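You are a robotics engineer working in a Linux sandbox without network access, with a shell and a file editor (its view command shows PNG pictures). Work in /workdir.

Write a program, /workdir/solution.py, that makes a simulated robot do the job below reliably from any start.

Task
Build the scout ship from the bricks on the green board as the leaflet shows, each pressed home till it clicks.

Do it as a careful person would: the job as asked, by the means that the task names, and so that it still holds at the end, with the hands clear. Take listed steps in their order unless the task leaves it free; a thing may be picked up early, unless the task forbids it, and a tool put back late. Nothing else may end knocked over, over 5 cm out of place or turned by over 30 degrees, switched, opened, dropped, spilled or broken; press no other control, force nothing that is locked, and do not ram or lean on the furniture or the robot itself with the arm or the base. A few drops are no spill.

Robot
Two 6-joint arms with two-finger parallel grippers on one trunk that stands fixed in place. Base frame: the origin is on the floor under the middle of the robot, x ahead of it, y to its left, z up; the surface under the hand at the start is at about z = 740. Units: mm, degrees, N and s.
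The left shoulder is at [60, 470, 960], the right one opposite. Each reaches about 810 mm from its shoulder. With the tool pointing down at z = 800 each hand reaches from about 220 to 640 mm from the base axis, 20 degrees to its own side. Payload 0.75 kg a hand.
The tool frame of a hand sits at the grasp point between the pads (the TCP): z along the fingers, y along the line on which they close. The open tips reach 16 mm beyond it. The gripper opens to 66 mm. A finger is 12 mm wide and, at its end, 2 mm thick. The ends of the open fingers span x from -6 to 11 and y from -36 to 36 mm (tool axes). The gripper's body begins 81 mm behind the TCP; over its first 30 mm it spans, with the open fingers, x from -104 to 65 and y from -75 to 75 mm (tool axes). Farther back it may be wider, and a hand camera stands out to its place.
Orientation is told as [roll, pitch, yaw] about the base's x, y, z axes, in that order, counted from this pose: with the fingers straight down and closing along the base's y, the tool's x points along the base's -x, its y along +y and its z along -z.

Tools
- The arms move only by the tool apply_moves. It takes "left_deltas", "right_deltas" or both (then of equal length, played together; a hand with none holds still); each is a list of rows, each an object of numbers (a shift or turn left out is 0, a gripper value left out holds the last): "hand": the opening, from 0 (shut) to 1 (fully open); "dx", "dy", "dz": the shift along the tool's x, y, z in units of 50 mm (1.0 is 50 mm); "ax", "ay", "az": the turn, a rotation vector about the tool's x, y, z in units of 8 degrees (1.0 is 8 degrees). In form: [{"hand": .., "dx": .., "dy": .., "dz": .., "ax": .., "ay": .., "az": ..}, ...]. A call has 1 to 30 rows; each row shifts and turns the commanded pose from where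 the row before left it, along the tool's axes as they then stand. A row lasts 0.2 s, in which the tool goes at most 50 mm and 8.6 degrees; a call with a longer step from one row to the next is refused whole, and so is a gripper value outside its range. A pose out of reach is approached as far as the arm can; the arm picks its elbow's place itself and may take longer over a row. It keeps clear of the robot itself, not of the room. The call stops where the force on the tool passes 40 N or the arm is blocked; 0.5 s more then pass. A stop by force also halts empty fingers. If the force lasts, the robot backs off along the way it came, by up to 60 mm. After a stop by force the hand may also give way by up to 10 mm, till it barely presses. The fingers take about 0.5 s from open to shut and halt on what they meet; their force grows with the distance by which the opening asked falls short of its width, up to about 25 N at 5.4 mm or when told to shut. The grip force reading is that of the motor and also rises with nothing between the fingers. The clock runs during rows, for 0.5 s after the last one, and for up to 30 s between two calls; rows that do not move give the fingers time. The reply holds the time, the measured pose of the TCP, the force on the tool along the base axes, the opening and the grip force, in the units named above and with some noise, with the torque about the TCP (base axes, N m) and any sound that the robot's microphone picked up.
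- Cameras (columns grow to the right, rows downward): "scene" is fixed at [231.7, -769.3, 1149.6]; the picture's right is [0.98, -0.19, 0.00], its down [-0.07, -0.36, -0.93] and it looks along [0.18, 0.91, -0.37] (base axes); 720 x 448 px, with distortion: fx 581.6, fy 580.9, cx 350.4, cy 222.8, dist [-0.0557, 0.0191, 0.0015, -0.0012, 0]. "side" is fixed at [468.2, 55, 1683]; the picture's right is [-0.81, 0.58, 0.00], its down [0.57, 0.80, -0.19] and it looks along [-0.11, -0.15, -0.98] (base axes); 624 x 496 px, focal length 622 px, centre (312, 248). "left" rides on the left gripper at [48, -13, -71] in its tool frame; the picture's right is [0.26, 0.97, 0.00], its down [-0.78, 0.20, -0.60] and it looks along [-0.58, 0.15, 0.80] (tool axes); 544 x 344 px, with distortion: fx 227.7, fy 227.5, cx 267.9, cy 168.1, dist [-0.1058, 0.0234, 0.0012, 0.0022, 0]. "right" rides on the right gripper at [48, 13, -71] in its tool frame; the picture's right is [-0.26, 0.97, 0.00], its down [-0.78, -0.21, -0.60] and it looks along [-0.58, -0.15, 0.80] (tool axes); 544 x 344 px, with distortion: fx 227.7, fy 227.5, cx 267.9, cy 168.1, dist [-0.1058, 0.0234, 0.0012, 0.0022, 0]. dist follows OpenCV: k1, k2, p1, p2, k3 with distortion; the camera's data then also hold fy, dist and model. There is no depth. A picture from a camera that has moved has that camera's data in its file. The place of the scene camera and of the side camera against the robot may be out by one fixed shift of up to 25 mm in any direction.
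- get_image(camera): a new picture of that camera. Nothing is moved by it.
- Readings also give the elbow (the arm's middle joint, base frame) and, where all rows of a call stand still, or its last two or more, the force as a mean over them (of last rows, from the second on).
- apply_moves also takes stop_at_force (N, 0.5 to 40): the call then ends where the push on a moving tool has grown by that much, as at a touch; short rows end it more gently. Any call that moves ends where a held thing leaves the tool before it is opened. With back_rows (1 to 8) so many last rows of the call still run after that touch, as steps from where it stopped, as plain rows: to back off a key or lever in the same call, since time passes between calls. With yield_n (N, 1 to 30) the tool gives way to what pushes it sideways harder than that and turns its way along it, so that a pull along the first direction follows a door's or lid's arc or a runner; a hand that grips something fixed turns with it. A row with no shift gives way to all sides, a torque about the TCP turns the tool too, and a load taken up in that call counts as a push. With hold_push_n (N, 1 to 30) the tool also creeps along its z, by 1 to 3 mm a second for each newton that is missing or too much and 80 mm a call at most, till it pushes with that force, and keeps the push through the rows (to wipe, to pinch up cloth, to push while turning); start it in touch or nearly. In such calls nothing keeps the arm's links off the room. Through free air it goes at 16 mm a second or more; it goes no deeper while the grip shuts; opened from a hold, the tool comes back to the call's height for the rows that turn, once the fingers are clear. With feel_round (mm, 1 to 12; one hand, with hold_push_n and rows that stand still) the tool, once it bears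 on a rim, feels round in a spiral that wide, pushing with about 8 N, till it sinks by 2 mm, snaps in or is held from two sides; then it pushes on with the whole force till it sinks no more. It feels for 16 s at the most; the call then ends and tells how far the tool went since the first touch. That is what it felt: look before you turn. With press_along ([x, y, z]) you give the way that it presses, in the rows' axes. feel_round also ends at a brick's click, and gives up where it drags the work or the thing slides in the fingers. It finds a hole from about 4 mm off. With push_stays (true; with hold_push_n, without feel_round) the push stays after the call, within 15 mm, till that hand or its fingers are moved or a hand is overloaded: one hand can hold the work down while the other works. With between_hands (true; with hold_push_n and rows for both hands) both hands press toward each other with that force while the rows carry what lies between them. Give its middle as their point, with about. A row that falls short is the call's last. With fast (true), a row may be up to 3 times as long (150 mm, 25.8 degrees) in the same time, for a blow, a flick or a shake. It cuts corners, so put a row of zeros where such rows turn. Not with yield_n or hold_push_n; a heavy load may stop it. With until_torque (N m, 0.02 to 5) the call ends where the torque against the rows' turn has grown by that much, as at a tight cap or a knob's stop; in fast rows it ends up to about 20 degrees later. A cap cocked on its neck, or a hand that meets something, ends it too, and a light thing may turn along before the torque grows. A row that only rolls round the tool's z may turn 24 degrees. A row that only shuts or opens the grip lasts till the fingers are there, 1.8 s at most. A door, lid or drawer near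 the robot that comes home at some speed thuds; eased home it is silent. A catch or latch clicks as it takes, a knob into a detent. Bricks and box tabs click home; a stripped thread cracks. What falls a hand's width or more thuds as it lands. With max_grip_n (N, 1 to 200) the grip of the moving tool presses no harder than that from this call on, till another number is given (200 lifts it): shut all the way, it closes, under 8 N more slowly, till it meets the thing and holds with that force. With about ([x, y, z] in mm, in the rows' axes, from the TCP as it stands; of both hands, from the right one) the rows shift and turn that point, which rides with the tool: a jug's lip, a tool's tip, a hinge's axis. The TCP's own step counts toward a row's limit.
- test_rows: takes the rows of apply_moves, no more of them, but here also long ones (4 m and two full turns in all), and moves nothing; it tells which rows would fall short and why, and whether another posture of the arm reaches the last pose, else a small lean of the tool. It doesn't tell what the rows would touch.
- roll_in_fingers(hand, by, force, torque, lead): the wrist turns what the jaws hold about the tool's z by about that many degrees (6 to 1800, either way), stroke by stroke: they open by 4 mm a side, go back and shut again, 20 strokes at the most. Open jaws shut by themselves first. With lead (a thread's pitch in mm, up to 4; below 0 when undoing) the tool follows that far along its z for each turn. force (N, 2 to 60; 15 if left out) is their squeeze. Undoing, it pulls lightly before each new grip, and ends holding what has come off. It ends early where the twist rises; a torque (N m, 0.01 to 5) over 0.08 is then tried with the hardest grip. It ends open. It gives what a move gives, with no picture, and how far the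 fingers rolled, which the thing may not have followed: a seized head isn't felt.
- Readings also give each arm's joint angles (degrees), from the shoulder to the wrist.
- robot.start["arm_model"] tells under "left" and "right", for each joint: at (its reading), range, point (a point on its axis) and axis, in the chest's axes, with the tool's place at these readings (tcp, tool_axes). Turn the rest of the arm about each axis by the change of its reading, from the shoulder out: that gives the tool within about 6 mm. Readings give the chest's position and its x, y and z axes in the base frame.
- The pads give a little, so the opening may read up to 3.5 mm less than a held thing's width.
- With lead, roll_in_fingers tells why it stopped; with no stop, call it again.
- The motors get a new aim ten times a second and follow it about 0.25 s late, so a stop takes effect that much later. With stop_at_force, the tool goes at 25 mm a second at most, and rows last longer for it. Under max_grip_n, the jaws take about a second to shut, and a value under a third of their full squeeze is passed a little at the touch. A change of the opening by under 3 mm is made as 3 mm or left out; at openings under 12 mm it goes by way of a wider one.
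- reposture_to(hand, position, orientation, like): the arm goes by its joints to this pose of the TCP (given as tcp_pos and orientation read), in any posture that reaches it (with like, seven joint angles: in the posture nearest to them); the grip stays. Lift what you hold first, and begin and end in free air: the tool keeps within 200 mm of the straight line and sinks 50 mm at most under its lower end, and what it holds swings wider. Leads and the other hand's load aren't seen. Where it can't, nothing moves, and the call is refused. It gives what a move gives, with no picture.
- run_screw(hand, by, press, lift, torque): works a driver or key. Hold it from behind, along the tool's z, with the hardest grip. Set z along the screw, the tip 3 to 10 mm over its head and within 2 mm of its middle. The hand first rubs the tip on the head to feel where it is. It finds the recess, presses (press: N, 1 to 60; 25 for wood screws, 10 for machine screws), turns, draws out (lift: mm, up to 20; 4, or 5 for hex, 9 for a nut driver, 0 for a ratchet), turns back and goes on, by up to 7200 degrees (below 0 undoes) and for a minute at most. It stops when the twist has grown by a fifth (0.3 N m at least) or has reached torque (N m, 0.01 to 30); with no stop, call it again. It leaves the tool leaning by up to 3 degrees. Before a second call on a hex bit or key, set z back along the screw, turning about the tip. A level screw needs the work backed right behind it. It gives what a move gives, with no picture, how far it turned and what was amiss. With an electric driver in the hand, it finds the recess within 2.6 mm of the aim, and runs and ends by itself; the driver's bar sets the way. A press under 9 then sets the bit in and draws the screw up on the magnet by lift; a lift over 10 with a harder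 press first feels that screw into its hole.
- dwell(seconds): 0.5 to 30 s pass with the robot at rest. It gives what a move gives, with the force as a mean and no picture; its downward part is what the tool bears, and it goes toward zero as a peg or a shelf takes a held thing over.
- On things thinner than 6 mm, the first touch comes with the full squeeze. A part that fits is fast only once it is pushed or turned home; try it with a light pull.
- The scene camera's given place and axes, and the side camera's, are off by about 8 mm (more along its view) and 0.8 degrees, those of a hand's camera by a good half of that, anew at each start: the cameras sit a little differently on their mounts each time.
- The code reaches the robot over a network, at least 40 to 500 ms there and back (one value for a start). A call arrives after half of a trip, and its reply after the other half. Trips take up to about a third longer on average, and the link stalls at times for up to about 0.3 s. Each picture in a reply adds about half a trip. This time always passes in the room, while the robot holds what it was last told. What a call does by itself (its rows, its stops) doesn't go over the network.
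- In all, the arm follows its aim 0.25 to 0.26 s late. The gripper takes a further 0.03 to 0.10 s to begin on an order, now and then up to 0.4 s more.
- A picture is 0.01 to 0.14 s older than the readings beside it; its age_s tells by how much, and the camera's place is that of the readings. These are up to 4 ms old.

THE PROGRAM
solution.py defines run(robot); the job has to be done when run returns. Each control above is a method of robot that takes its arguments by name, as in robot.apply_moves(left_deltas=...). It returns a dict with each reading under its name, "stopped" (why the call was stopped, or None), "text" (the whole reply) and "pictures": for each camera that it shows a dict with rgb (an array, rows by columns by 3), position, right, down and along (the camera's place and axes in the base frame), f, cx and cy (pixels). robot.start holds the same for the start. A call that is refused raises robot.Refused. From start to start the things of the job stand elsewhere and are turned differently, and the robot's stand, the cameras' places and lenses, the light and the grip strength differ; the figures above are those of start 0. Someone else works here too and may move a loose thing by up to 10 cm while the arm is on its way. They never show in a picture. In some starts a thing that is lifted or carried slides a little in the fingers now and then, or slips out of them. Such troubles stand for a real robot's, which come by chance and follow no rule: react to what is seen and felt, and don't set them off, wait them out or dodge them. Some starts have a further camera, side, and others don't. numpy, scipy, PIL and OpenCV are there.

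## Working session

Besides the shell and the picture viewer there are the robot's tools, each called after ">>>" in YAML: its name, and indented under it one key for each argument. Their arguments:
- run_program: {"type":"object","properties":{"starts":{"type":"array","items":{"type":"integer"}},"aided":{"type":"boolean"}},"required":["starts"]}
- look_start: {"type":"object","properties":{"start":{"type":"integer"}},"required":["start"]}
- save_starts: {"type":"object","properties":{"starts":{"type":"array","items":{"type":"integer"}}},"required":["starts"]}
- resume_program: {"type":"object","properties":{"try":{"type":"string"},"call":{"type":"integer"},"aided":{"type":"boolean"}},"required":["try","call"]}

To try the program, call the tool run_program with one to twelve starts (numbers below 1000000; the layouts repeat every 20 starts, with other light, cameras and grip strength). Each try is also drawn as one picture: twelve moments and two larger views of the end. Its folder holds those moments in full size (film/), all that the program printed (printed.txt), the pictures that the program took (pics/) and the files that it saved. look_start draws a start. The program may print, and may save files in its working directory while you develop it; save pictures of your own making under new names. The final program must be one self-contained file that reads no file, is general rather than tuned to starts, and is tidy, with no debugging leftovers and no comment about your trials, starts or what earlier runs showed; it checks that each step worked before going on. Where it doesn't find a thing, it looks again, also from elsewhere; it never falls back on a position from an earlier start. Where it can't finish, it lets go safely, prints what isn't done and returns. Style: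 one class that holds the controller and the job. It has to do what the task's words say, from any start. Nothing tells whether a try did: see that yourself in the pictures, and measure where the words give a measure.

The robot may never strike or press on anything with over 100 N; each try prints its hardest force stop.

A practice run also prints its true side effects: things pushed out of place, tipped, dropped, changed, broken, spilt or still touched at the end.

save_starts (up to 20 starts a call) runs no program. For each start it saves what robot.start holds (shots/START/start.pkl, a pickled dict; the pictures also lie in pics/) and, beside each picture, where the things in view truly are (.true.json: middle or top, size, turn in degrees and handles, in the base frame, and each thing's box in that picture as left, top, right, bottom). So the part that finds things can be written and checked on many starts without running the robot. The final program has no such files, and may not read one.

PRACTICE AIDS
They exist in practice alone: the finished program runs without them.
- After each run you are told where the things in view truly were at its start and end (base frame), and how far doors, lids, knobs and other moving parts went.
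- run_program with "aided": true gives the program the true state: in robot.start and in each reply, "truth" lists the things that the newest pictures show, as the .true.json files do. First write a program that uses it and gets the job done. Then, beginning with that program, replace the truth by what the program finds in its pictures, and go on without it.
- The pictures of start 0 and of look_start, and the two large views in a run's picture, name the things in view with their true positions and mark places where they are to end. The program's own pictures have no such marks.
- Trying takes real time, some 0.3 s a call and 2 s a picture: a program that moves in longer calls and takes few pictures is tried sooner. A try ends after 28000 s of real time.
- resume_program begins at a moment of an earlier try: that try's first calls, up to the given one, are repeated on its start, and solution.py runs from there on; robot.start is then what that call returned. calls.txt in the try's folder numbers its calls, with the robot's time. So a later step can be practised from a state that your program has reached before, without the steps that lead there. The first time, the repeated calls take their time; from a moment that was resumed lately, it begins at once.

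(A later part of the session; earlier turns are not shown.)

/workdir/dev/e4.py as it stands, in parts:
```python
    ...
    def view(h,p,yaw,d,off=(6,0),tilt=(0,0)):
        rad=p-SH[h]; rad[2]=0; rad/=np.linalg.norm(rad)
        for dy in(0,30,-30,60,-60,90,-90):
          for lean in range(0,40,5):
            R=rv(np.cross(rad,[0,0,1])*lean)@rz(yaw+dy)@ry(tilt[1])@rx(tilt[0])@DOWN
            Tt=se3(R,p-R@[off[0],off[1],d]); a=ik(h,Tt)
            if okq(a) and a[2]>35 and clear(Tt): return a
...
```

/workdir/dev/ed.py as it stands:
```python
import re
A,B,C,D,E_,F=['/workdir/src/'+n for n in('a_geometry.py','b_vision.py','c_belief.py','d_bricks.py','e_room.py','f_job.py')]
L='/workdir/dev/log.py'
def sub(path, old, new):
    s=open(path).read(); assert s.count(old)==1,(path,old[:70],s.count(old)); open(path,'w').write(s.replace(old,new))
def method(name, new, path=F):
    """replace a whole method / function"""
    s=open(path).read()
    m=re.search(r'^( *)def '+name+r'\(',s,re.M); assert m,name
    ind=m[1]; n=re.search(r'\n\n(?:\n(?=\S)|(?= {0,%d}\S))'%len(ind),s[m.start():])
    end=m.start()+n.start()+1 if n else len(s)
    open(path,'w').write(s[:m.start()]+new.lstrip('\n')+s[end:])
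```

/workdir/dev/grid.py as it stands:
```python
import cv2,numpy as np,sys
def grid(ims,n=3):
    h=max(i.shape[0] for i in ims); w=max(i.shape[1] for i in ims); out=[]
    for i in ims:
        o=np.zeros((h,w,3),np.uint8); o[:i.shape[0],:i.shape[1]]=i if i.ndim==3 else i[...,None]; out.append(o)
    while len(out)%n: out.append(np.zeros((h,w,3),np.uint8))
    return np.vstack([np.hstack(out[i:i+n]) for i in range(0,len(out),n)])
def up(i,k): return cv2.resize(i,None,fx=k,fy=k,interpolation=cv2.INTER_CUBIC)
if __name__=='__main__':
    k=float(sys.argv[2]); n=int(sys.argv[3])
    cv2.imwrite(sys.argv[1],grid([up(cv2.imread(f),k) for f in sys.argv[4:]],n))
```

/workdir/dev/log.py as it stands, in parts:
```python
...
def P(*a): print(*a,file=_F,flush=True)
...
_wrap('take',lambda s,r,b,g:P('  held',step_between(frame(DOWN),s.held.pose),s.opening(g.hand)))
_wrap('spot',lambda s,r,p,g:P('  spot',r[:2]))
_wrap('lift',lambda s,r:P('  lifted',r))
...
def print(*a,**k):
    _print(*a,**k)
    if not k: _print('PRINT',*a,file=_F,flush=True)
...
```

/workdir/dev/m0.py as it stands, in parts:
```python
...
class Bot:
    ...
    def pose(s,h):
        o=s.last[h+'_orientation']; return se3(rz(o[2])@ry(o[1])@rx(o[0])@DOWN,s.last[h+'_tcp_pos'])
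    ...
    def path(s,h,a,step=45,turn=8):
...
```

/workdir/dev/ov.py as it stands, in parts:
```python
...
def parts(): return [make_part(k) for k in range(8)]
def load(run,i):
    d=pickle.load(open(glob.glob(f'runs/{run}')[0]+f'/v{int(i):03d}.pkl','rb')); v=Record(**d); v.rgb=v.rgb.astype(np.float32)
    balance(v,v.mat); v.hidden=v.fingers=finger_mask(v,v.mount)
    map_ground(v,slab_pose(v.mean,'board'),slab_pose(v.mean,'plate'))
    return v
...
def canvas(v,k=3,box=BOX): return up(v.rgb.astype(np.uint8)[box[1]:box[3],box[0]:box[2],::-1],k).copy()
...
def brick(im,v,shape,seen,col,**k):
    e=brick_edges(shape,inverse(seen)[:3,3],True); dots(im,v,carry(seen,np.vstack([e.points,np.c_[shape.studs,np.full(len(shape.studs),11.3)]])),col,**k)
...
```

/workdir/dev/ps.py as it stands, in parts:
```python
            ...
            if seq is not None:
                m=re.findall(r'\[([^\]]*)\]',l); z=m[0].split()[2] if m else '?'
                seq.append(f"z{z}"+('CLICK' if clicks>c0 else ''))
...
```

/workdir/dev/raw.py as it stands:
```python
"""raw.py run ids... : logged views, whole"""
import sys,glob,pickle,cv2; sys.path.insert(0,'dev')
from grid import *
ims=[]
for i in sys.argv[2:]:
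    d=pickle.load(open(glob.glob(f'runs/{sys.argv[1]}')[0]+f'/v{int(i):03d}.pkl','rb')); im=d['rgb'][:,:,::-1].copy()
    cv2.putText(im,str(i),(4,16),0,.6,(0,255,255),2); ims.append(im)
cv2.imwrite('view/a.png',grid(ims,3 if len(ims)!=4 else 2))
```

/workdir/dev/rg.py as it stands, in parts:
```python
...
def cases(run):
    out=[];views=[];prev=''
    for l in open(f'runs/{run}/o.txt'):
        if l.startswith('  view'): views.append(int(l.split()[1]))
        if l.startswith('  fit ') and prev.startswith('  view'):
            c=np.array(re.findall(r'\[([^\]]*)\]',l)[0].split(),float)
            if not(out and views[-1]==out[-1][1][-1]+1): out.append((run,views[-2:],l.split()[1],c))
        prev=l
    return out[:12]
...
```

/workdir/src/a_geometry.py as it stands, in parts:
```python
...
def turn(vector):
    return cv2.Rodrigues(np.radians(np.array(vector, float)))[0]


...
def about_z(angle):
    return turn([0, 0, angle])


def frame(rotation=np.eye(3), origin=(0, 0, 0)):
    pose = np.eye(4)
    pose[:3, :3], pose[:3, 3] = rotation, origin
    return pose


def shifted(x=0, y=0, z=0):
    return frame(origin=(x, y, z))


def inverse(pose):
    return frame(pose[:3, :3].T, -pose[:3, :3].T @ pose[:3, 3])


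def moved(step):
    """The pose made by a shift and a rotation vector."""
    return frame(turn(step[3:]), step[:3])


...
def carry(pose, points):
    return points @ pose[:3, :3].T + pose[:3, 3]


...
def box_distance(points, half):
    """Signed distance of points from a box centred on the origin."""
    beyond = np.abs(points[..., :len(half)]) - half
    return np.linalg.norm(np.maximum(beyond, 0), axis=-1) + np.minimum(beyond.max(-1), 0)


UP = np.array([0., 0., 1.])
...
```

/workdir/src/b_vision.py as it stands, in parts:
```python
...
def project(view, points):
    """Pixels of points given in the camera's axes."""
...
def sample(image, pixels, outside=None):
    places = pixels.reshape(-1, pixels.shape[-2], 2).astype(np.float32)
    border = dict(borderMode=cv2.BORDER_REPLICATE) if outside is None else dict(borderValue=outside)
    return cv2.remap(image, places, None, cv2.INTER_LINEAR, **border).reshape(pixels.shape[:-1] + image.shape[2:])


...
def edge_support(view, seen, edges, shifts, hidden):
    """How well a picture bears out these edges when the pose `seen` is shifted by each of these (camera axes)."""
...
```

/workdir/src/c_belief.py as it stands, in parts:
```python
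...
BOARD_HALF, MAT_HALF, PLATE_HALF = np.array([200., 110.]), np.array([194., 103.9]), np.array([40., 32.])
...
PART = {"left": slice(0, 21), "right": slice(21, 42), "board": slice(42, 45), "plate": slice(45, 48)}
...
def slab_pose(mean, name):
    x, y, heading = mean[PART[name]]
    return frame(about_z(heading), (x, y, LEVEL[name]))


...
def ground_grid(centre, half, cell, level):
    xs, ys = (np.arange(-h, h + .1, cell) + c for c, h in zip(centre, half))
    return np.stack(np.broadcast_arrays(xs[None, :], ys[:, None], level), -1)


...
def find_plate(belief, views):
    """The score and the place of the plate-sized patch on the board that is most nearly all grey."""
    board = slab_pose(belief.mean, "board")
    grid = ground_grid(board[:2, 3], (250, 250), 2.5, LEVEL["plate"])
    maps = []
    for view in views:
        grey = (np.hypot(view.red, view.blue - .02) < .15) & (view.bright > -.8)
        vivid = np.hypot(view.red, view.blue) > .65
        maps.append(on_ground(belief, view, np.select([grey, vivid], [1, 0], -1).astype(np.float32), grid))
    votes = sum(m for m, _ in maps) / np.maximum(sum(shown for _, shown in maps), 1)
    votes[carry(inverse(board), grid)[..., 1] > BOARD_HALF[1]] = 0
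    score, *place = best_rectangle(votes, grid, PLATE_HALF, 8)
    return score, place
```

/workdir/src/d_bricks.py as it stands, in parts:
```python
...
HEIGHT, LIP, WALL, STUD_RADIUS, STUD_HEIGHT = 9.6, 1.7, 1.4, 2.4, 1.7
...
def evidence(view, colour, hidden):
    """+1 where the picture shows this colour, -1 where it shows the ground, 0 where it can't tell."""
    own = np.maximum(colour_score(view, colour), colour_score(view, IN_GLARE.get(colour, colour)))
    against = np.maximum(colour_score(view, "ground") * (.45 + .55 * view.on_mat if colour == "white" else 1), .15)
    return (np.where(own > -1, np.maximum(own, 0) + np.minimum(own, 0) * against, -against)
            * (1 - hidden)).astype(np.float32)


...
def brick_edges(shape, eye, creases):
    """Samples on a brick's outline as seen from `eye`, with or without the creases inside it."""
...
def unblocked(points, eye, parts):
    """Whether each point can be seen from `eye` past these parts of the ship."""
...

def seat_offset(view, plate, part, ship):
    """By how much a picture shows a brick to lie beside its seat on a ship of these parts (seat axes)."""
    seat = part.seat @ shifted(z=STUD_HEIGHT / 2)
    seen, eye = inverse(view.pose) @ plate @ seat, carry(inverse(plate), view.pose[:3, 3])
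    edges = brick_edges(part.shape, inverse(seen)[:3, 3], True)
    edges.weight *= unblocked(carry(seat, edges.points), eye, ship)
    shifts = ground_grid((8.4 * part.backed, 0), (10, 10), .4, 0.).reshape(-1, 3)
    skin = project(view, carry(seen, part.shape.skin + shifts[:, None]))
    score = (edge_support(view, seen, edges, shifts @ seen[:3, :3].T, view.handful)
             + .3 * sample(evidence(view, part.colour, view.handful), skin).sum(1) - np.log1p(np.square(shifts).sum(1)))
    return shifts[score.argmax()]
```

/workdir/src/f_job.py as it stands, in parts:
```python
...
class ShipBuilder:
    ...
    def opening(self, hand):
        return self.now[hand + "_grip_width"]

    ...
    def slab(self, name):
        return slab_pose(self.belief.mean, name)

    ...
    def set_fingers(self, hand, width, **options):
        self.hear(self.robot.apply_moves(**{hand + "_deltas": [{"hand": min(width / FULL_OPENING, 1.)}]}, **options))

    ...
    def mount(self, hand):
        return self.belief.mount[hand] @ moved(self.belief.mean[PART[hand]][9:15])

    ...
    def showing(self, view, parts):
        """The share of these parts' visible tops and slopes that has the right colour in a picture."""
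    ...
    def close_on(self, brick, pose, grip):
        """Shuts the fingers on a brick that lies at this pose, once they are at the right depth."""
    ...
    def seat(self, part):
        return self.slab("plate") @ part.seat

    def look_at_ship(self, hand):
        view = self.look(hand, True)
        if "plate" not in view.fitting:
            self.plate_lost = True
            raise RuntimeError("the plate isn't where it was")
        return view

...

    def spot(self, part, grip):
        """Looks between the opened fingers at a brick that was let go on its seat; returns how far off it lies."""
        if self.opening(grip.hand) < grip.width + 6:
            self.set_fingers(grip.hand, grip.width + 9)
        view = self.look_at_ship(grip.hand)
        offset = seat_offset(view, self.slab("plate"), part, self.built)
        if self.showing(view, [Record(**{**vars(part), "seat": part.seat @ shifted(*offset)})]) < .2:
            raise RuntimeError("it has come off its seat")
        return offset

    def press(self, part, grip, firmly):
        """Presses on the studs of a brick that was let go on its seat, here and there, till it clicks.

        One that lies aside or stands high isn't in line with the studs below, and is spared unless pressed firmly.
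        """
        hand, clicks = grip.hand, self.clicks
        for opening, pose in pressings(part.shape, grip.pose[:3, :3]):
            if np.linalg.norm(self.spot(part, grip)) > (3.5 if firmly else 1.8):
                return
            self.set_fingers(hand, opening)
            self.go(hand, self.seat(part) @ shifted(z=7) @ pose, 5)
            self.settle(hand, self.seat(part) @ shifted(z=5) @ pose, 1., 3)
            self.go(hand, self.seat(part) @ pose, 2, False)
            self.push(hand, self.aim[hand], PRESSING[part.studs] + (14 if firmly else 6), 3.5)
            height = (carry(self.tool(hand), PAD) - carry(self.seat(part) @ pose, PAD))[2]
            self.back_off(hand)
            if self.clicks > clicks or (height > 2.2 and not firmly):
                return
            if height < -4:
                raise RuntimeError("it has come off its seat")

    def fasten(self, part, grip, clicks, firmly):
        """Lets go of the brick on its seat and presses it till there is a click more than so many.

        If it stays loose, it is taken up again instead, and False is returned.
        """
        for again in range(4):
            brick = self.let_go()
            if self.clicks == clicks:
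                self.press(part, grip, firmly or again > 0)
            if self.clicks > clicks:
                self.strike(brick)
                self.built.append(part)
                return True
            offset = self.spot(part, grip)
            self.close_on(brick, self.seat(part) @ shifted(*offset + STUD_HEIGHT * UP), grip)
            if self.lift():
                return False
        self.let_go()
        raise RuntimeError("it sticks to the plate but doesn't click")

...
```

View /workdir/runs/058_start185/film.png

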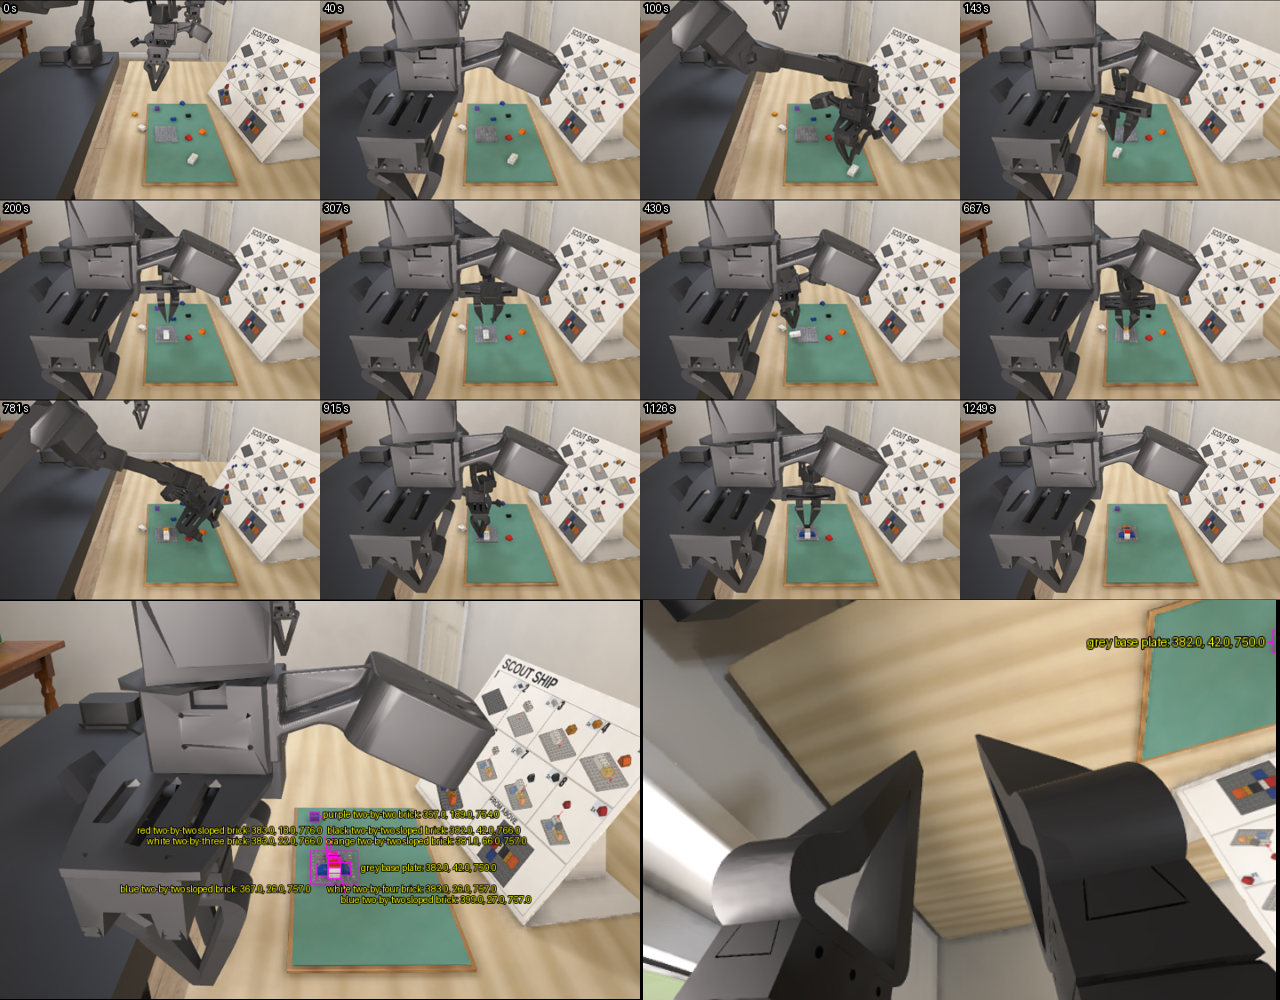

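```bash
cd /workdir; sed -n '66,147p' runs/058_start185/o.txt | cut -c1-140 | grep -v "^  view\|showing"; python3 dev/ov.py 058_start185 $(sed -n 60,156p runs/058_start185/o.txt | grep "  view" | awk '{print $2}' | tail -9)
```

```text
      seen [-0.08  0.12 14.78  0.07  0.   -0.02]
  grip 30 32 [ 0.22 -0.47  0.8 ] 14.6
      t=161 [ 1.02  1.22  4.64  0.41 -0.46 -0.2 ] [0.0, 1.1, 0.8] 14.6
      t=162 [ 0.21 -0.36  5.82 -0.01 -0.15  0.33] [1.7, -2.2, -1.4] 14.6
LAND t=162
      t=164 [-0.73 -0.26  2.07 -0.22  0.35  0.21] [-0.7, 2.7, 5.6] 14.6
  landed [-0.59 -0.27  1.7 ] inhand [ 0.04 -0.12] [-0.7, 2.7, 5.6]
      t=165 [-0.73 -0.43  1.61 -0.31  0.43 -0.19] [-0.7, 0.7, 8.5] 14.6
      t=165 [-0.68 -0.32  1.59 -0.21  0.33 -0.09] [-0.1, 1.3, 7.9] 14.6
      t=166 [-0.68 -0.42  1.59 -0.21  0.33 -0.09] [0.9, -0.4, 8.8] 14.6
      t=167 [-0.73 -0.42  1.6  -0.21  0.44  0.  ] [1.2, -1.3, 8.4] 14.6
      t=168 [-0.23 -0.03  1.58 -0.11  0.25  0.1 ] [-0.2, 0.6, 6.6] 14.6
  slid t=168 [0 0] [-0.23 -0.03  1.58] [-0.2, 0.6, 6.6]
      t=169 [-0.28 -0.23  1.29 -0.11  0.35  0.19] [0.3, 0.2, 18.0] 14.6
      t=171 [-0.39 -0.25  1.3  -0.21  0.34  0.1 ] [-0.2, 0.6, 21.3] 14.6
      t=172 [-0.37  0.    0.31 -0.21  0.55  0.08] [0.4, -0.9, 20.2] 14.6
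      t=173 [-0.35 -0.05  0.19 -0.11  0.54 -0.03] [0.3, -0.2, 25.3] 14.6
      t=174 [-0.27  0.02 -0.09 -0.21  0.54 -0.02] [2.3, -2.3, 26.3] 14.6
      t=176 [-0.32  0.05 -0.52 -0.11  0.45 -0.03] [3.0, -3.5, 27.3] 14.6
      t=177 [-0.22  0.05 -1.02 -0.1   0.45 -0.03] [3.3, -3.5, 29.7] 14.6
      t=178 [-0.02  0.15 -1.42 -0.1   0.45 -0.03] [3.0, -3.2, 32.2] 14.6
    t=180 ['stopped in row 3 (left hand): the force on the tool passed its limit at 41 N (the readings are from after the stop); the command
      t=180 [-0.09  0.3  -1.2  -0.2   0.35 -0.01] [-1.8, 1.9, 2.5] 14.6
  pushed t=180 inf [-0.09  0.3  -1.2  -0.2   0.35 -0.01] clicks 0
LET_GO t=180
    fingers 25 24.7 z 755.73
PRESS t=183
      seen [-0.51 -3.96 29.95]
  spot [-0.4  0.4]
    fingers 6 5.2 z 792.64
      t=186 [-0.95  1.16  6.57] [-2.0, 2.6, 1.4] 5.2
      t=187 [-0.58 -0.49  6.65] [-0.4, 0.7, 0.9] 5.2
      t=188 [-0.38 -0.34  2.27] [-0.7, 1.8, 4.8] 5.2
      t=190 [-0.46 -0.47  2.07] [-1.2, 2.1, 16.0] 5.2
      t=191 [-0.41 -0.46  1.85] [-0.3, -0.5, 21.7] 5.2
      t=192 [-0.44 -0.54  1.85] [-0.5, 0.2, 25.4] 5.2
      t=194 [-0.49 -0.75  1.77] [0.4, -0.7, 32.5] 5.2
      t=195 [-0.48 -0.7   1.78] [1.3, -2.2, 33.7] 5.2
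      t=196 [-0.48 -0.71  1.69] [0.3, -1.8, 36.4] 5.2
    t=198 ['stopped in row 3 (left hand): the force on the tool passed its limit at 45 N (the readings are from after the stop); the command
      t=198 [-0.57 -0.5   2.29] [-2.3, 2.5, 6.7] 5.2
  pushed t=198 inf [-0.57 -0.5   2.29] clicks 0
    fingers 25 25.2 z 799.6
      seen [-0.46 -2.85 37.01]
  spot [0.  0.4]
    fingers 0 0.0 z 800.5
    t=216 ['stopped in row 2 (left hand): the force on the tool passed its limit at 43 N (the readings are from after the stop); the command
  pushed t=216 inf None clicks 0
    fingers 25 24.2 z 800.24
      seen None
  spot [-0.8  2. ]
      seen None
  spot [-0.8  2. ]
    close goal z 758.14
      t=223 [ 0.31 -0.58  8.01] [0.1, 0.8, 0.8] 24.2
      t=224 [0.36 0.35 7.82] [2.9, -3.1, -1.0] 24.2
      t=224 [0.   1.14 8.01] [1.7, -1.7, -1.5] 24.2
      t=226 [1.12 1.73 0.79] [-1.0, 1.8, 3.0] 24.2
      t=227 [0.7  1.5  0.61] [-2.1, 2.9, 7.2] 24.4
      t=228 [-0.01  0.91  0.57] [0.2, 1.3, 4.0] 24.4
      t=229 [-0.45  0.54  0.41] [-0.2, 1.8, 10.8] 24.7
      t=229 [-0.48  0.56  0.41] [-1.4, 3.8, 11.5] 24.4
      t=231 [-1.14  0.33  0.54] [-2.8, 4.6, 12.3] 24.7
      t=232 [-1.59  0.29  0.54] [-2.8, 3.0, 9.9] 24.4
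      t=233 [-3.06 -0.57  0.49] [-1.7, 3.9, 16.4] 24.7
      t=234 [-3.11 -0.29  0.47] [-0.7, 2.8, 13.7] 24.2
      t=236 [-4.21 -1.08  0.17] [-1.5, 4.0, 19.4] 24.7
      t=236 [-4.35 -1.19  0.39] [0.8, 0.7, 10.5] 24.7
    fingers 0 19.0 z 763.1
    t=239 ['stopped in row 1 (left hand): the held thing left the tool; the commanded pose is now the measured one']
    fingers 0 0.0 z 764.84
    fingers 30 29.9 z 765.05
PRINT white brick: the fingers didn't close squarely on the white brick
RECOVER t=240
```

View /workdir/view/a.png

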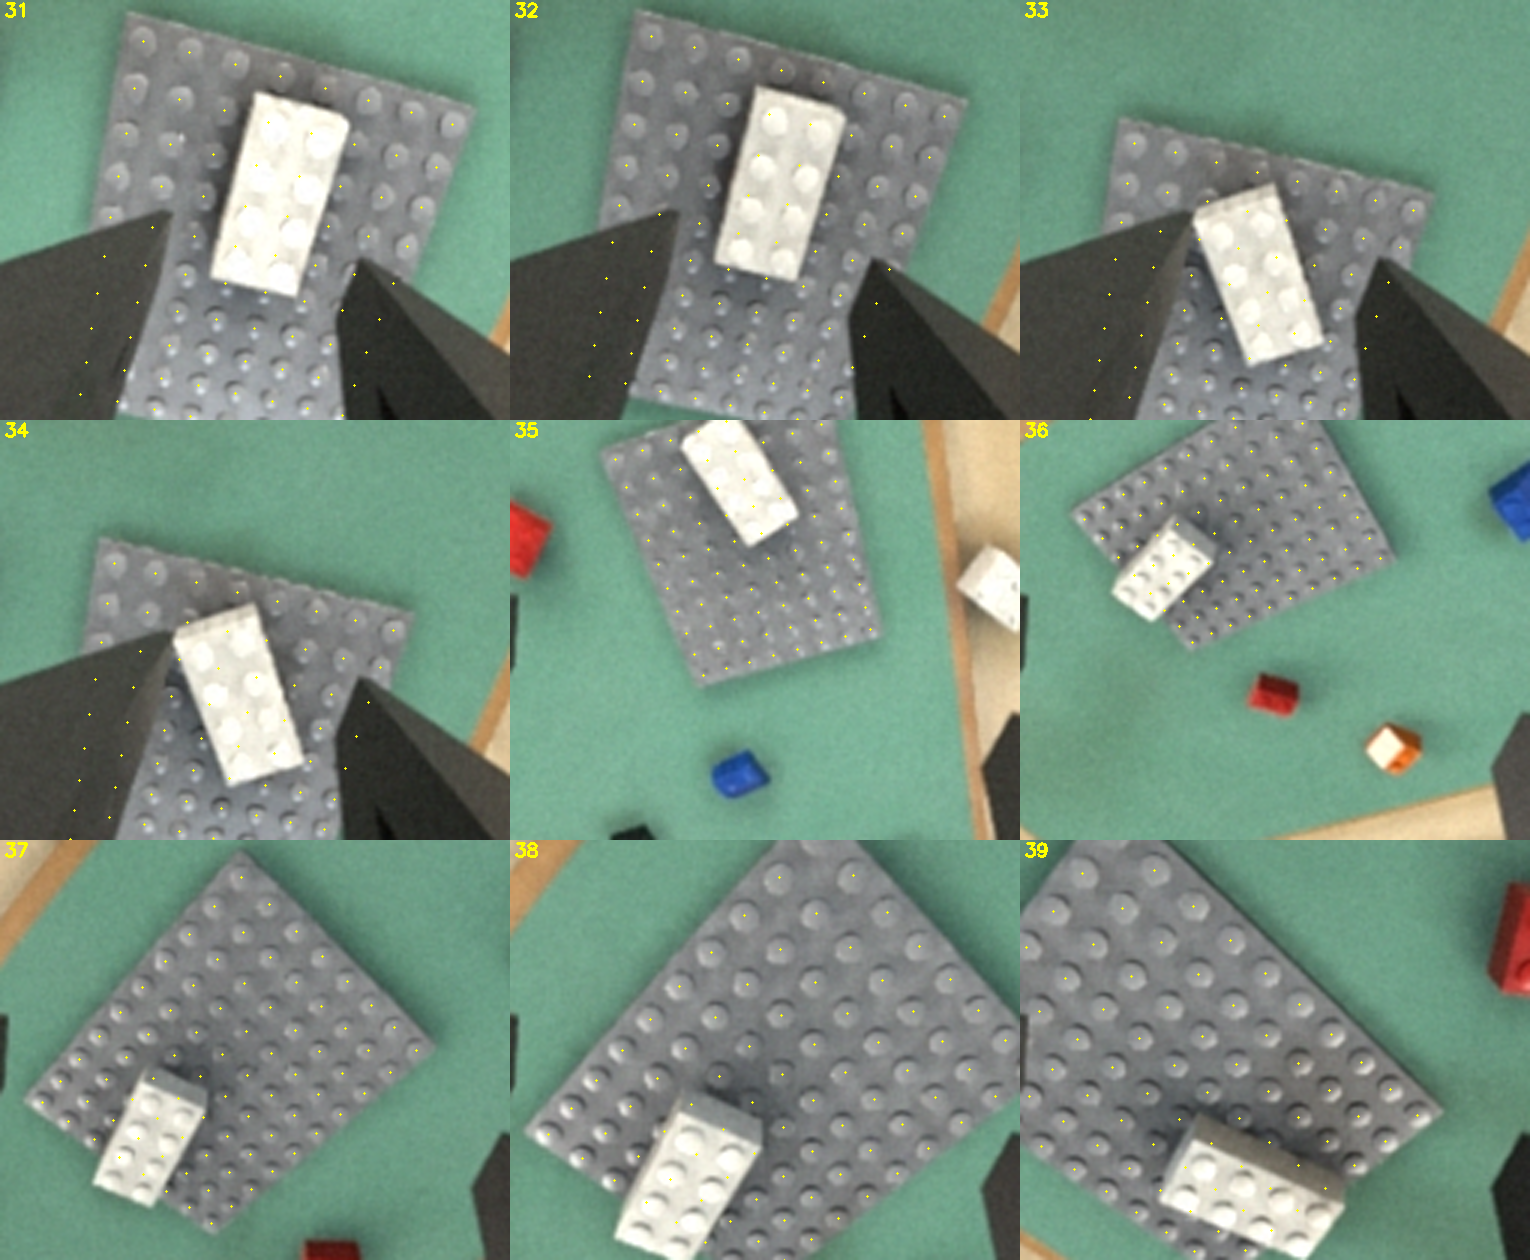

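```bash
cd /workdir; python3 - <<'E'
import sys; sys.path.insert(0,'dev')
from ed import *
method('seat_offset','''
def seat_offset(view, plate, part, ship):
    """By how much a picture shows a brick to lie beside its seat on a ship of these parts, and to be turned."""
    eye, proof = carry(inverse(plate), view.pose[:3, 3]), evidence(view, part.colour, view.handful)
    shifts, options = ground_grid((8.4 * part.backed, 0), (10, 10), .4, 0.).reshape(-1, 3), []
    on_seat = inverse(view.pose) @ plate @ part.seat
    for angle in range(-45, 46, 15):
        lying = frame(about_z(angle), STUD_HEIGHT / 2 * UP)
        seen, slides = on_seat @ lying, shifts @ on_seat[:3, :3].T
        edges = brick_edges(part.shape, inverse(seen)[:3, 3], True)
        edges.weight *= unblocked(carry(part.seat @ lying, edges.points), eye, ship)
        skin = project(view, carry(seen, part.shape.skin) + slides[:, None])
        score = (edge_support(view, seen, edges, slides, view.handful) + .3 * sample(proof, skin).sum(1)
                 - np.log1p(np.square(shifts).sum(1)) - 2 * (angle != 0))
        options.append((score.max(), shifts[score.argmax()], angle))
    return max(options, key=lambda option: option[0])[1:]
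''',D)
sub(F,'''        offset = seat_offset(view, self.slab("plate"), part, self.built)
        if self.showing(view,''','''        offset, angle = seat_offset(view, self.slab("plate"), part, self.built)
        if angle or self.showing(view,''')
sub(F,'''is spared unless pressed firmly.
''','''is spared unless pressed firmly.
        The longest brick is spared sooner, as a push on its end may upset it.
''')
sub(F,'''(height > 2.2 and not firmly)''','''(height > (1.2 if part.studs > 6 else 2.2) and not firmly)''')
E
cat > dev/sp.py <<'E'
import sys,re,os,time; sys.path.insert(0,'dev')
from ov import *
n=0; ims=[]; T=0
for run in sorted(glob.glob('runs/05[378]_*')):
    run=os.path.basename(run); last=None
    for l in open(f'runs/{run}/o.txt'):
        if l.startswith('  view'): last=int(l.split()[1])
        if l.startswith('  spot'):
            old=np.array(re.findall(r'\[([^\]]*)\]',l)[0].split(),float)
            v=load(run,last); v.handful=v.fingers; ps=parts(); t=time.time()
            o,a=seat_offset(v,slab_pose(v.mean,'plate'),ps[v.built],ps[:v.built]); n+=1; T+=time.time()-t
            if a or np.linalg.norm(o[:2]-old)>.7:
                print(run,last,ps[v.built].colour,old,o[:2],a); im=canvas(v,2)
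                brick(im,v,ps[v.built].shape,inverse(v.pose)@slab_pose(v.mean,'plate')@ps[v.built].seat@frame(about_z(a),o+.85*UP),(255,0,255),k=2)
                cv2.putText(im,f'{run[-3:]} {last} {a}',(4,16),0,.6,(0,255,255),2); ims.append(im)
print(n,T/n); cv2.imwrite('view/a.png',grid(ims[:20],5))
E
python3 dev/sp.py
```

```text
053_start135 54 orange [-0.4 -4. ] [ 4.8 -5.2] 0
053_start135 55 orange [-0.4 -4. ] [ 4.8 -5.2] 0
053_start135 78 orange [-0.8  2.8] [0.  2.8] 0
053_start135 79 orange [1.6 4.8] [2.4 4.8] 0
053_start135 80 orange [-1.6  4.8] [2.  4.4] 0
053_start136 53 orange [ 0.  -0.4] [ 2.8 -0.4] 15
053_start136 54 orange [ 0.4 -0.8] [ 2.4 -0.8] 15
053_start136 55 orange [ 0.  -0.8] [ 2.4 -0.8] 15
057_start146 22 white [ 2.  -1.2] [ 2.4 -1.2] -15
057_start146 23 white [ 2.  -1.6] [ 2.4 -1.2] -15
058_start148 79 white [-2.   1.2] [-2.4  0.8] -30
058_start148 80 white [-2.   1.2] [-2.4  0.8] -30
058_start183 42 orange [0.4 0. ] [ 3.2 -0.8] 30
058_start183 43 orange [ 0.4 -0.4] [ 2.8 -0.8] 30
058_start185 33 white [-0.8  2. ] [-0.8  1.6] 30
058_start185 34 white [-0.8  2. ] [-0.8  1.6] 30
200 0.09469265580177307
```

View /workdir/view/a.png

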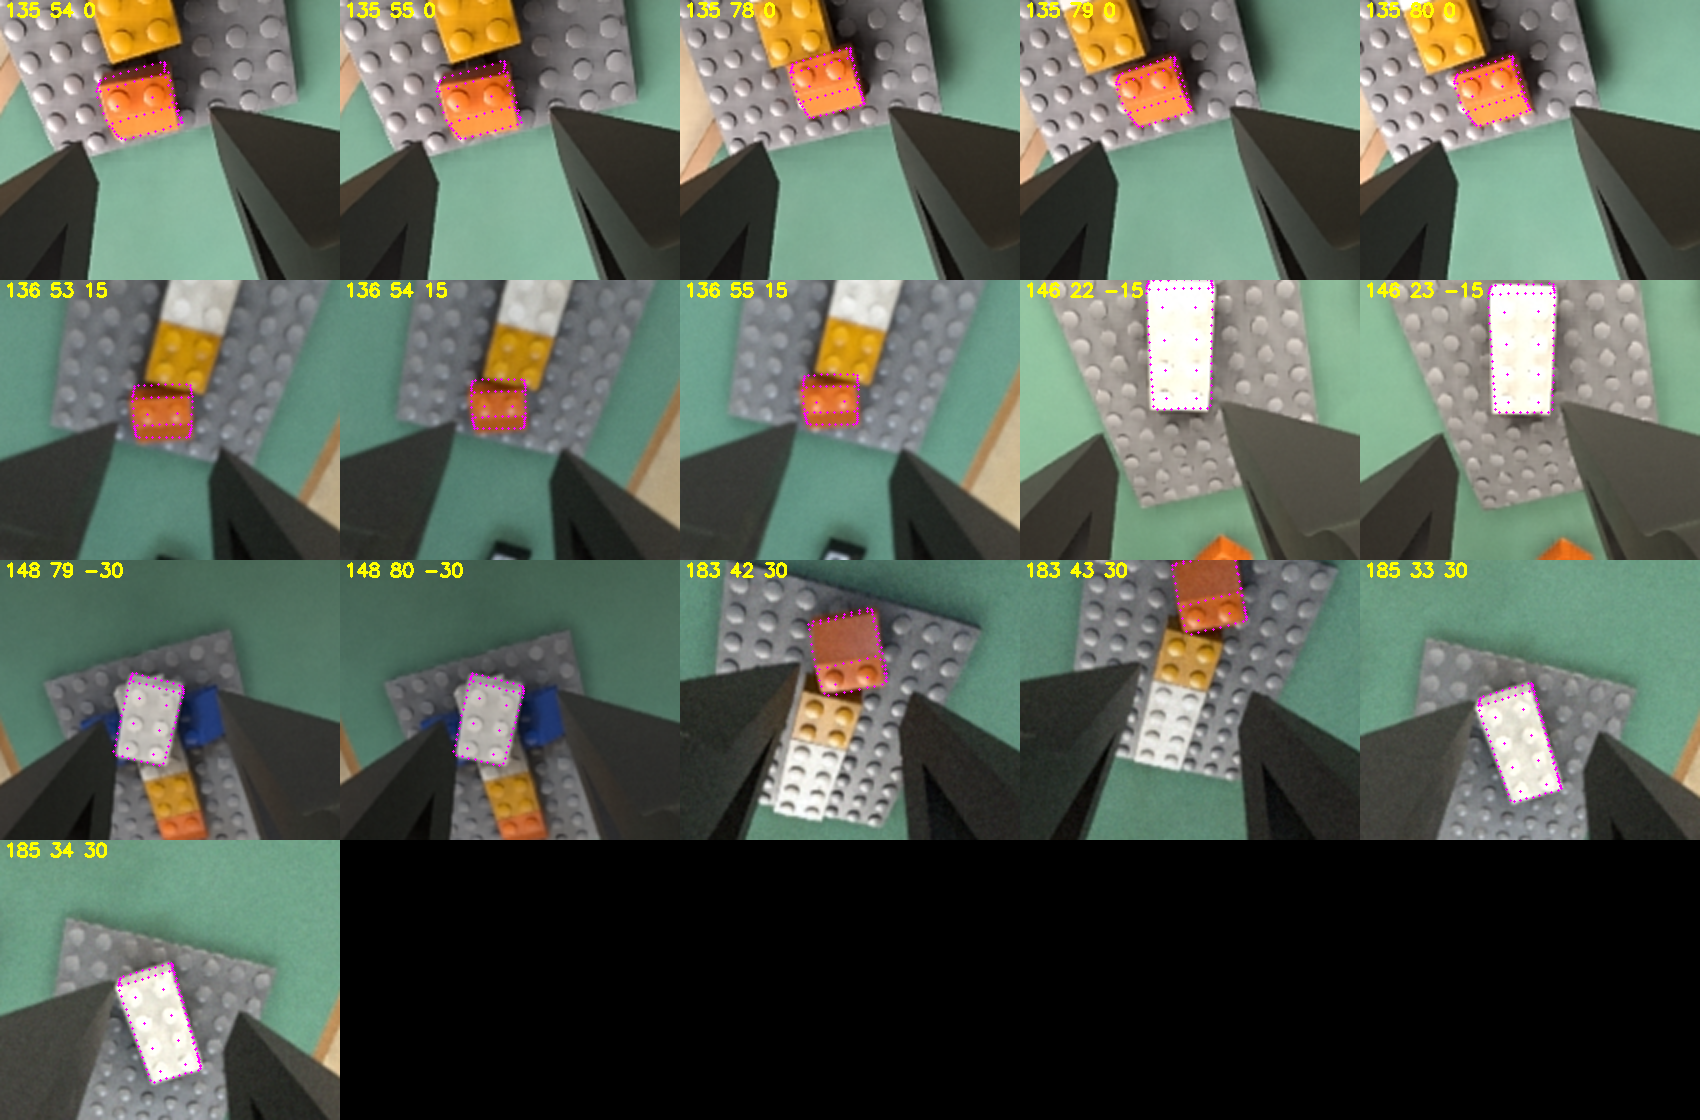

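```bash
cd /workdir; python3 - <<'E'
import sys; sys.path.insert(0,'dev')
from ed import *
method('spot','''
    def spot(self, part, grip):
        """Looks between the opened fingers at a brick that was let go on its seat; returns its shift and turn."""
        if self.opening(grip.hand) < grip.width + 6:
            self.set_fingers(grip.hand, grip.width + 9)
        view = self.look_at_ship(grip.hand)
        offset, angle = seat_offset(view, self.slab("plate"), part, self.built)
        if self.showing(view, [Record(**{**vars(part), "seat": part.seat @ frame(about_z(angle), offset)})]) < .2:
            raise RuntimeError("it has come off its seat")
        return offset, angle
''')
sub(F,'''            if np.linalg.norm(self.spot(part, grip)) > (3.5 if firmly else 1.8):
''','''            offset, angle = self.spot(part, grip)
            if angle or np.linalg.norm(offset) > (3.5 if firmly else 1.8):
''')
sub(F,'''            offset = self.spot(part, grip)
            self.close_on(brick, self.seat(part) @ shifted(*offset + STUD_HEIGHT * UP), grip)
''','''            offset, angle = self.spot(part, grip)
            self.close_on(brick, self.seat(part) @ frame(about_z(angle / 2), offset + STUD_HEIGHT * UP), grip)
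''')
sub(L,"P('  spot',r[:2])","P('  spot',r[0][:2],r[1])")
E
awk 'length>120' src/*.py; grep -n "no place to look" -B14 runs/058_start175/o.txt | cut -c1-150 | tail -22; for s in 184 186 182 183; do echo $s; grep "=====" runs/058_start$s/o.txt | awk '{printf "%s ",$NF}'; echo; done
```

```text
279-      seen [-2.08 -1.38 13.61]
280-  showing 50 1.0
281-  SNAP add 261
282-===== blue [-16. -16.   0.] t=358
283-DRAG t=358 [24.71  0.07  0.  ]
284-LOCATE_PLATE t=384
285-  view 51 t=385 r {'b': (112, 112)} [483.74 -58.65 -89.85 401.61 -65.67 -39.88] 5
286-  view 52 t=390 r {'b': (145, 145)} [483.75 -58.57 -89.86 401.59 -65.72 -39.88] 5
287-  view 53 t=392 r {'b': (153, 158)} [ 483.73  -58.47  -89.87  348.75 -266.07  -81.  ] 7
288-      seen None
289-  view 54 t=394 r {'b': (156, 161)} [ 483.67  -58.45  -89.89  348.75 -266.07   99.  ] 7
290-      seen None
291-  view 55 t=400 l {'b': (141, 143)} [ 483.67  -58.31  -89.89  348.75 -266.07   99.  ] 7
292-  view 56 t=403 l {'b': (155, 159)} [ 483.5   -58.27  -89.86  348.75 -266.07   99.  ] 7
293:PRINT blue brick: the left hand has no place to look from
184
t=63 t=312 t=416 t=567 t=620 t=717 t=826 t=902 
186
t=70 t=137 t=252 t=793 t=853 t=984 t=1088 t=1190 
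182
t=63 t=161 t=286 t=387 t=492 t=544 t=639 t=683 
183
t=60 t=131 t=187 t=378 t=532 t=633 t=737 t=800 
```

```bash
cd /workdir; sed -n '293,312p' runs/058_start175/o.txt | cut -c1-150; python3 dev/raw.py 058_start175 51 52 55 56 57 58
```

```text
PRINT blue brick: the left hand has no place to look from
RECOVER t=403
LOCATE_PLATE t=406
  view 57 t=412 r {'b': (138, 140)} [ 483.48  -58.27  -89.86  408.5  -278.27    0.  ] 7
  view 58 t=417 r {'b': (84, 87)} [ 483.45  -58.3   -89.85  408.5  -278.27    0.  ] 7
  view 59 t=419 r {'b': (56, 59), 'p': (118, 121)} [483.46 -58.31 -89.86 424.89 -52.75 -38.97] 7
      seen None
  showing 59 0.85
  view 60 t=428 l {'b': (107, 107), 'p': (0, 0)} [483.39 -58.27 -89.85 424.84 -52.75 -38.96] 7
  view 61 t=432 l {'b': (56, 56), 'p': (0, 0)} [483.55 -58.31 -89.87 424.96 -52.77 -38.98] 7
  fit blue [466.43  91.73 752.96] (86, True, 0, -83, 'slope', 999)
TAKE t=432 blue left cost 18 open 30 tooltilt 0 q [ -43.   54.   61.   -0.   66. -141.] want [ -6.05   0.   -18.7    0.03   0.   180.  ]
  view 62 t=436 l {'b': (51, 51), 'p': (0, 0)} [483.75 -58.41 -89.9  425.14 -52.84 -39.01] 8
    close goal z 750.81
    fingers 0 15.4 z 751.97
    fingers 0 14.7 z 751.97
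  view 63 t=446 l {'b': (46, 57), 'p': (0, 0)} [483.81 -58.46 -89.91 425.18 -52.85 -39.01] 7
  grip 63 31 [-0.46  0.55  0.06] 14.7
  lifted True
  held [ -5.83  -0.   -20.41  -0.2    0.   180.  ] 14.7
```

View /workdir/view/a.png

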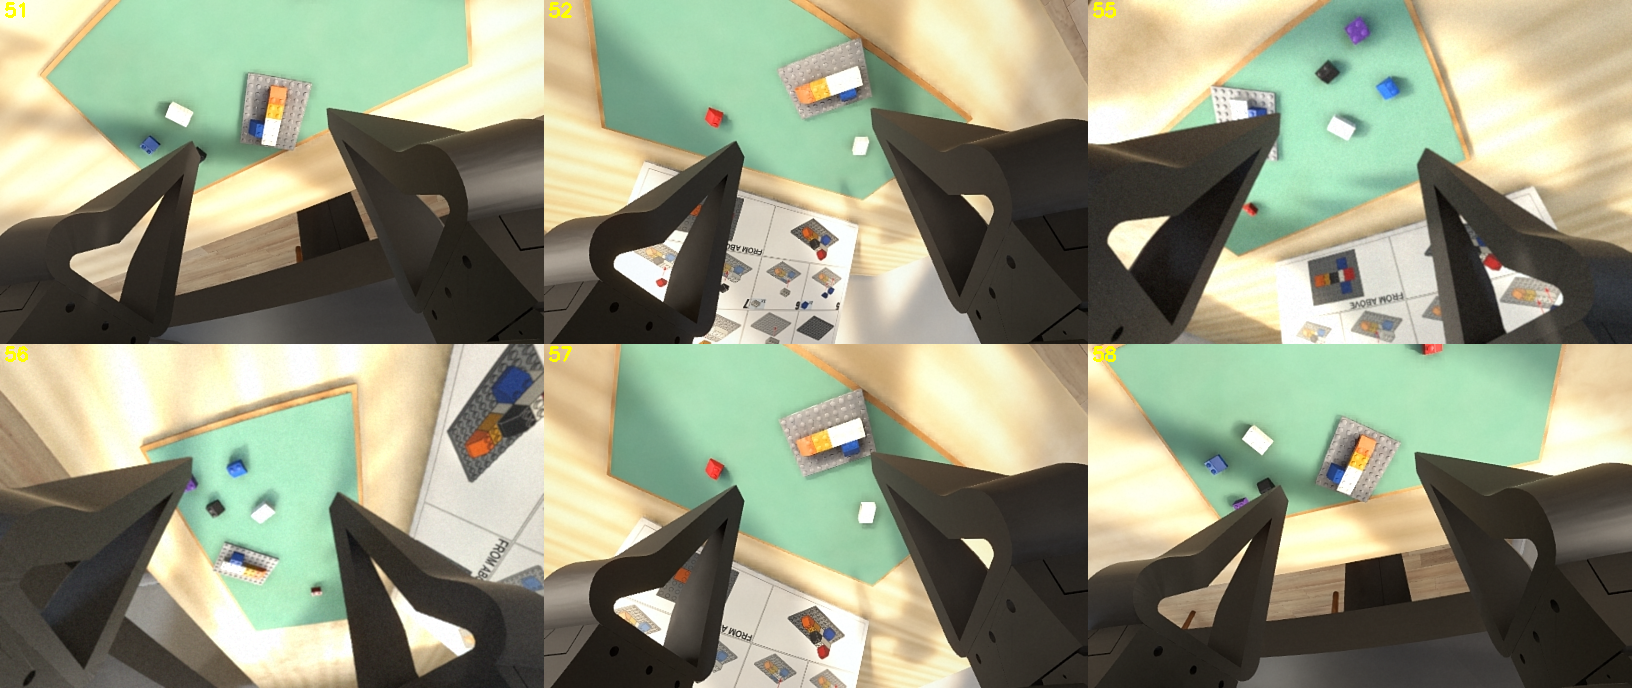

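```bash
cd /workdir; python3 - <<'E'
import sys; sys.path.insert(0,'dev')
from ed import *
sub(C,'''    votes[carry(inverse(board), grid)[..., 1] > BOARD_HALF[1]] = 0
''','''    votes[box_distance(carry(inverse(board), grid), BOARD_HALF) > 0] = 0
''')
E
cat > dev/lp.py <<'E'
import sys,re,os; sys.path.insert(0,'dev')
import ov
from ov import *
old={}
for n in sorted(glob.glob('bak/src_058/*.py')): exec(open(n).read(),old)
R=[]
for run in sorted(glob.glob('runs/05[378]_*')):
    run=os.path.basename(run); L=open(f'runs/{run}/o.txt').read().split('\n')
    for i,l in enumerate(L):
        if l.startswith('LOCATE_PLATE'):
            ids=[int(x.split()[1]) for x in L[i:i+12] if x.startswith('  view')][:3]
            if len(ids)<3: continue
            vs=[load(run,k) for k in ids]; b=Record(mean=vs[1].mean,mount={v.hand:v.mount@inverse(moved(v.mean[PART[v.hand]][9:15])) for v in vs})
            a=old['find_plate'](b,vs[:2]); c=find_plate(b,vs[:2]); t=vs[2].mean[45:]
            e=[round(float(np.hypot(*(np.array(x[1])-t)[:2]))) for x in(a,c)]; R.append((a[0],c[0],*e))
            if e[1]>5 or e[0]>5 or c[0]<.6: print(run,ids,round(a[0],2),round(c[0],2),e,np.round(c[1]))
print(len(R),np.median(R,0),np.min(R,0))
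E
python3 dev/lp.py
```

```text
053_start135 [63, 64, 65] 0.52 0.22 [180, 180] [345. -27. 141.]
053_start135 [70, 71, 72] 1.03 0.51 [2, 2] [375.  -6. 144.]
053_start135 [89, 90, 91] 0.94 0.59 [1, 1] [371.  -8. 144.]
053_start135 [90, 91, 92] 1.14 0.58 [1, 1] [371.  -8. 144.]
053_start135 [101, 102, 103] 0.53 0.4 [2, 1] [371.  -8. 144.]
053_start135 [111, 112, 113] 1.21 0.57 [0, 0] [371.  -8. 144.]
053_start135 [122, 123, 124] 0.69 0.42 [0, 214] [371.  -7. 144.]
053_start135 [132, 133, 134] 1.2 0.58 [0, 0] [371.  -7. 144.]
053_start135 [138, 139, 140] 0.54 0.41 [1, 1] [371.  -7. 144.]
058_start175 [51, 52, 53] 0.99 0.97 [225, 225] [424. -54. 141.]
61 [1.39 1.38 1.   1.  ] [0.52 0.22 0.   0.  ]
```

```bash
cd /workdir; awk '/===== orange/,/===== blue/' runs/058_start186/o.txt | grep "PRINT\|=====\|TAKE\|  fit \|SET_DOWN\|lifted\|stopped\|heard\|pushed\|slid\|spot\|landed" | cut -c1-130 | head -70
```

```text
===== orange [24.  0.  0.] t=252
  fit orange [388.21   9.9  753.01] (69, True, 0, 39, 'slope', 999)
  fit black [413.46  44.99 752.99] (100, True, 0, -38, 'slope', 999)
TAKE t=258 orange right cost 9 open 30 tooltilt 8 q [55. 55. 58.  1. 59. 15.] want [ -6.07   0.   -21.08   0.     8.     0.  ]
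  lifted True
  landed [ 1.74 -0.88  1.7 ] inhand [-0.58  0.11] [-2.9, -2.7, 3.1]
  slid t=312 [-0.6  0. ] [ 0.58 -0.74  1.41] [2.5, 5.3, 10.2]
  pushed t=324 2.67 [ 0.4  -1.05 -0.85 -0.11  0.01 -0.05] clicks 2
  spot [-0.4 -0.4]
  pushed t=347 0.85 [ 0.86 -0.23  2.39] clicks 2
  spot [0. 0.]
  pushed t=371 0.95 [1.8  2.41 2.78] clicks 2
  spot [1.2 0. ]
  pushed t=394 0.88 [ 2.29 -4.47  2.55] clicks 2
  spot [1.6 0.4]
  pushed t=415 1.06 [ 2.55 -3.32  2.41] clicks 2
  spot [0.8 0.4]
  pushed t=438 2.49 [-0.73  1.62  0.68] clicks 2
  spot [0.4 0.8]
  lifted True
  landed [-0.44 -0.21 -0.08] inhand [4.86 3.4 ] [1.4, 0.6, 1.6]
  slid t=466 [-0.8  0.7] [-0.44 -0.21 -0.08] [1.4, 0.6, 1.6]
  pushed t=477 3.65 [-2.74  1.55 -3.01  0.53  0.25  0.1 ] clicks 2
  spot [-0.8  0.4]
  pushed t=500 0.66 [ 1.13 -1.47  2.7 ] clicks 2
  spot [-0.8  0.4]
  pushed t=521 1.01 [1.1 2.6 2.4] clicks 2
  spot [-0.4  0.4]
  pushed t=540 0.62 [ 0.94 -3.69  2.69] clicks 2
  spot [-0.4  0.8]
    t=561 ['stopped in row 3 (right hand): the force on the tool passed its limit at 41 N (the readings are from after the stop); 
  pushed t=561 inf [ 2.15 -3.12  3.04] clicks 2
  spot [2.8 2. ]
  lifted True
  landed [-0.06 -0.5  -1.13] inhand [5.84 3.41] [-0.7, -0.9, 0.7]
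  slid t=590 [-0.8 -0.7] [-0.06 -0.5  -1.13] [-0.7, -0.9, 0.7]
  pushed t=599 3.32 [-2.76  0.55 -3.59  0.5   0.14 -0.15] clicks 2
  spot [-0.4 -0.4]
  pushed t=618 0.91 [ 0.59 -0.75  2.48] clicks 2
  spot [ 1.6 -0.4]
  pushed t=642 1.04 [2.09 1.16 2.43] clicks 2
  spot [-0.4 -0.4]
  pushed t=662 1.64 [-0.48 -8.09  2.43] clicks 2
  spot [ 0.8 -1.2]
  pushed t=686 1.48 [-1.14 -4.65  2.15] clicks 2
  spot [ 0.4 -0.8]
  pushed t=709 1.09 [0.74 1.3  2.62] clicks 2
  spot [ 0.4 -0.8]
  lifted True
SET_DOWN t=727
  fit orange [ 402.73 -141.96  752.98] (89, True, 0, 81, 'slope', 999)
TAKE t=743 orange right cost 0 open 30 tooltilt 0 q [ 43.  40.  87.   4.  52. -41.] want [ -5.35   0.   -20.6    0.     0.     0. 
  lifted True
  landed [ 3.58 -1.4   1.7 ] inhand [ 0.19 -0.15] [0.1, 1.1, 6.9]
  slid t=785 [-0.6  0. ] [-0.72  0.    1.2 ] [1.3, -2.8, 3.7]
    t=788 ['heard: click']
  pushed t=790 1.4 [ 0.13  2.07 -0.01 -0.39 -0.31  0.52] clicks 3
===== blue [-16.  16.   0.] t=793
```

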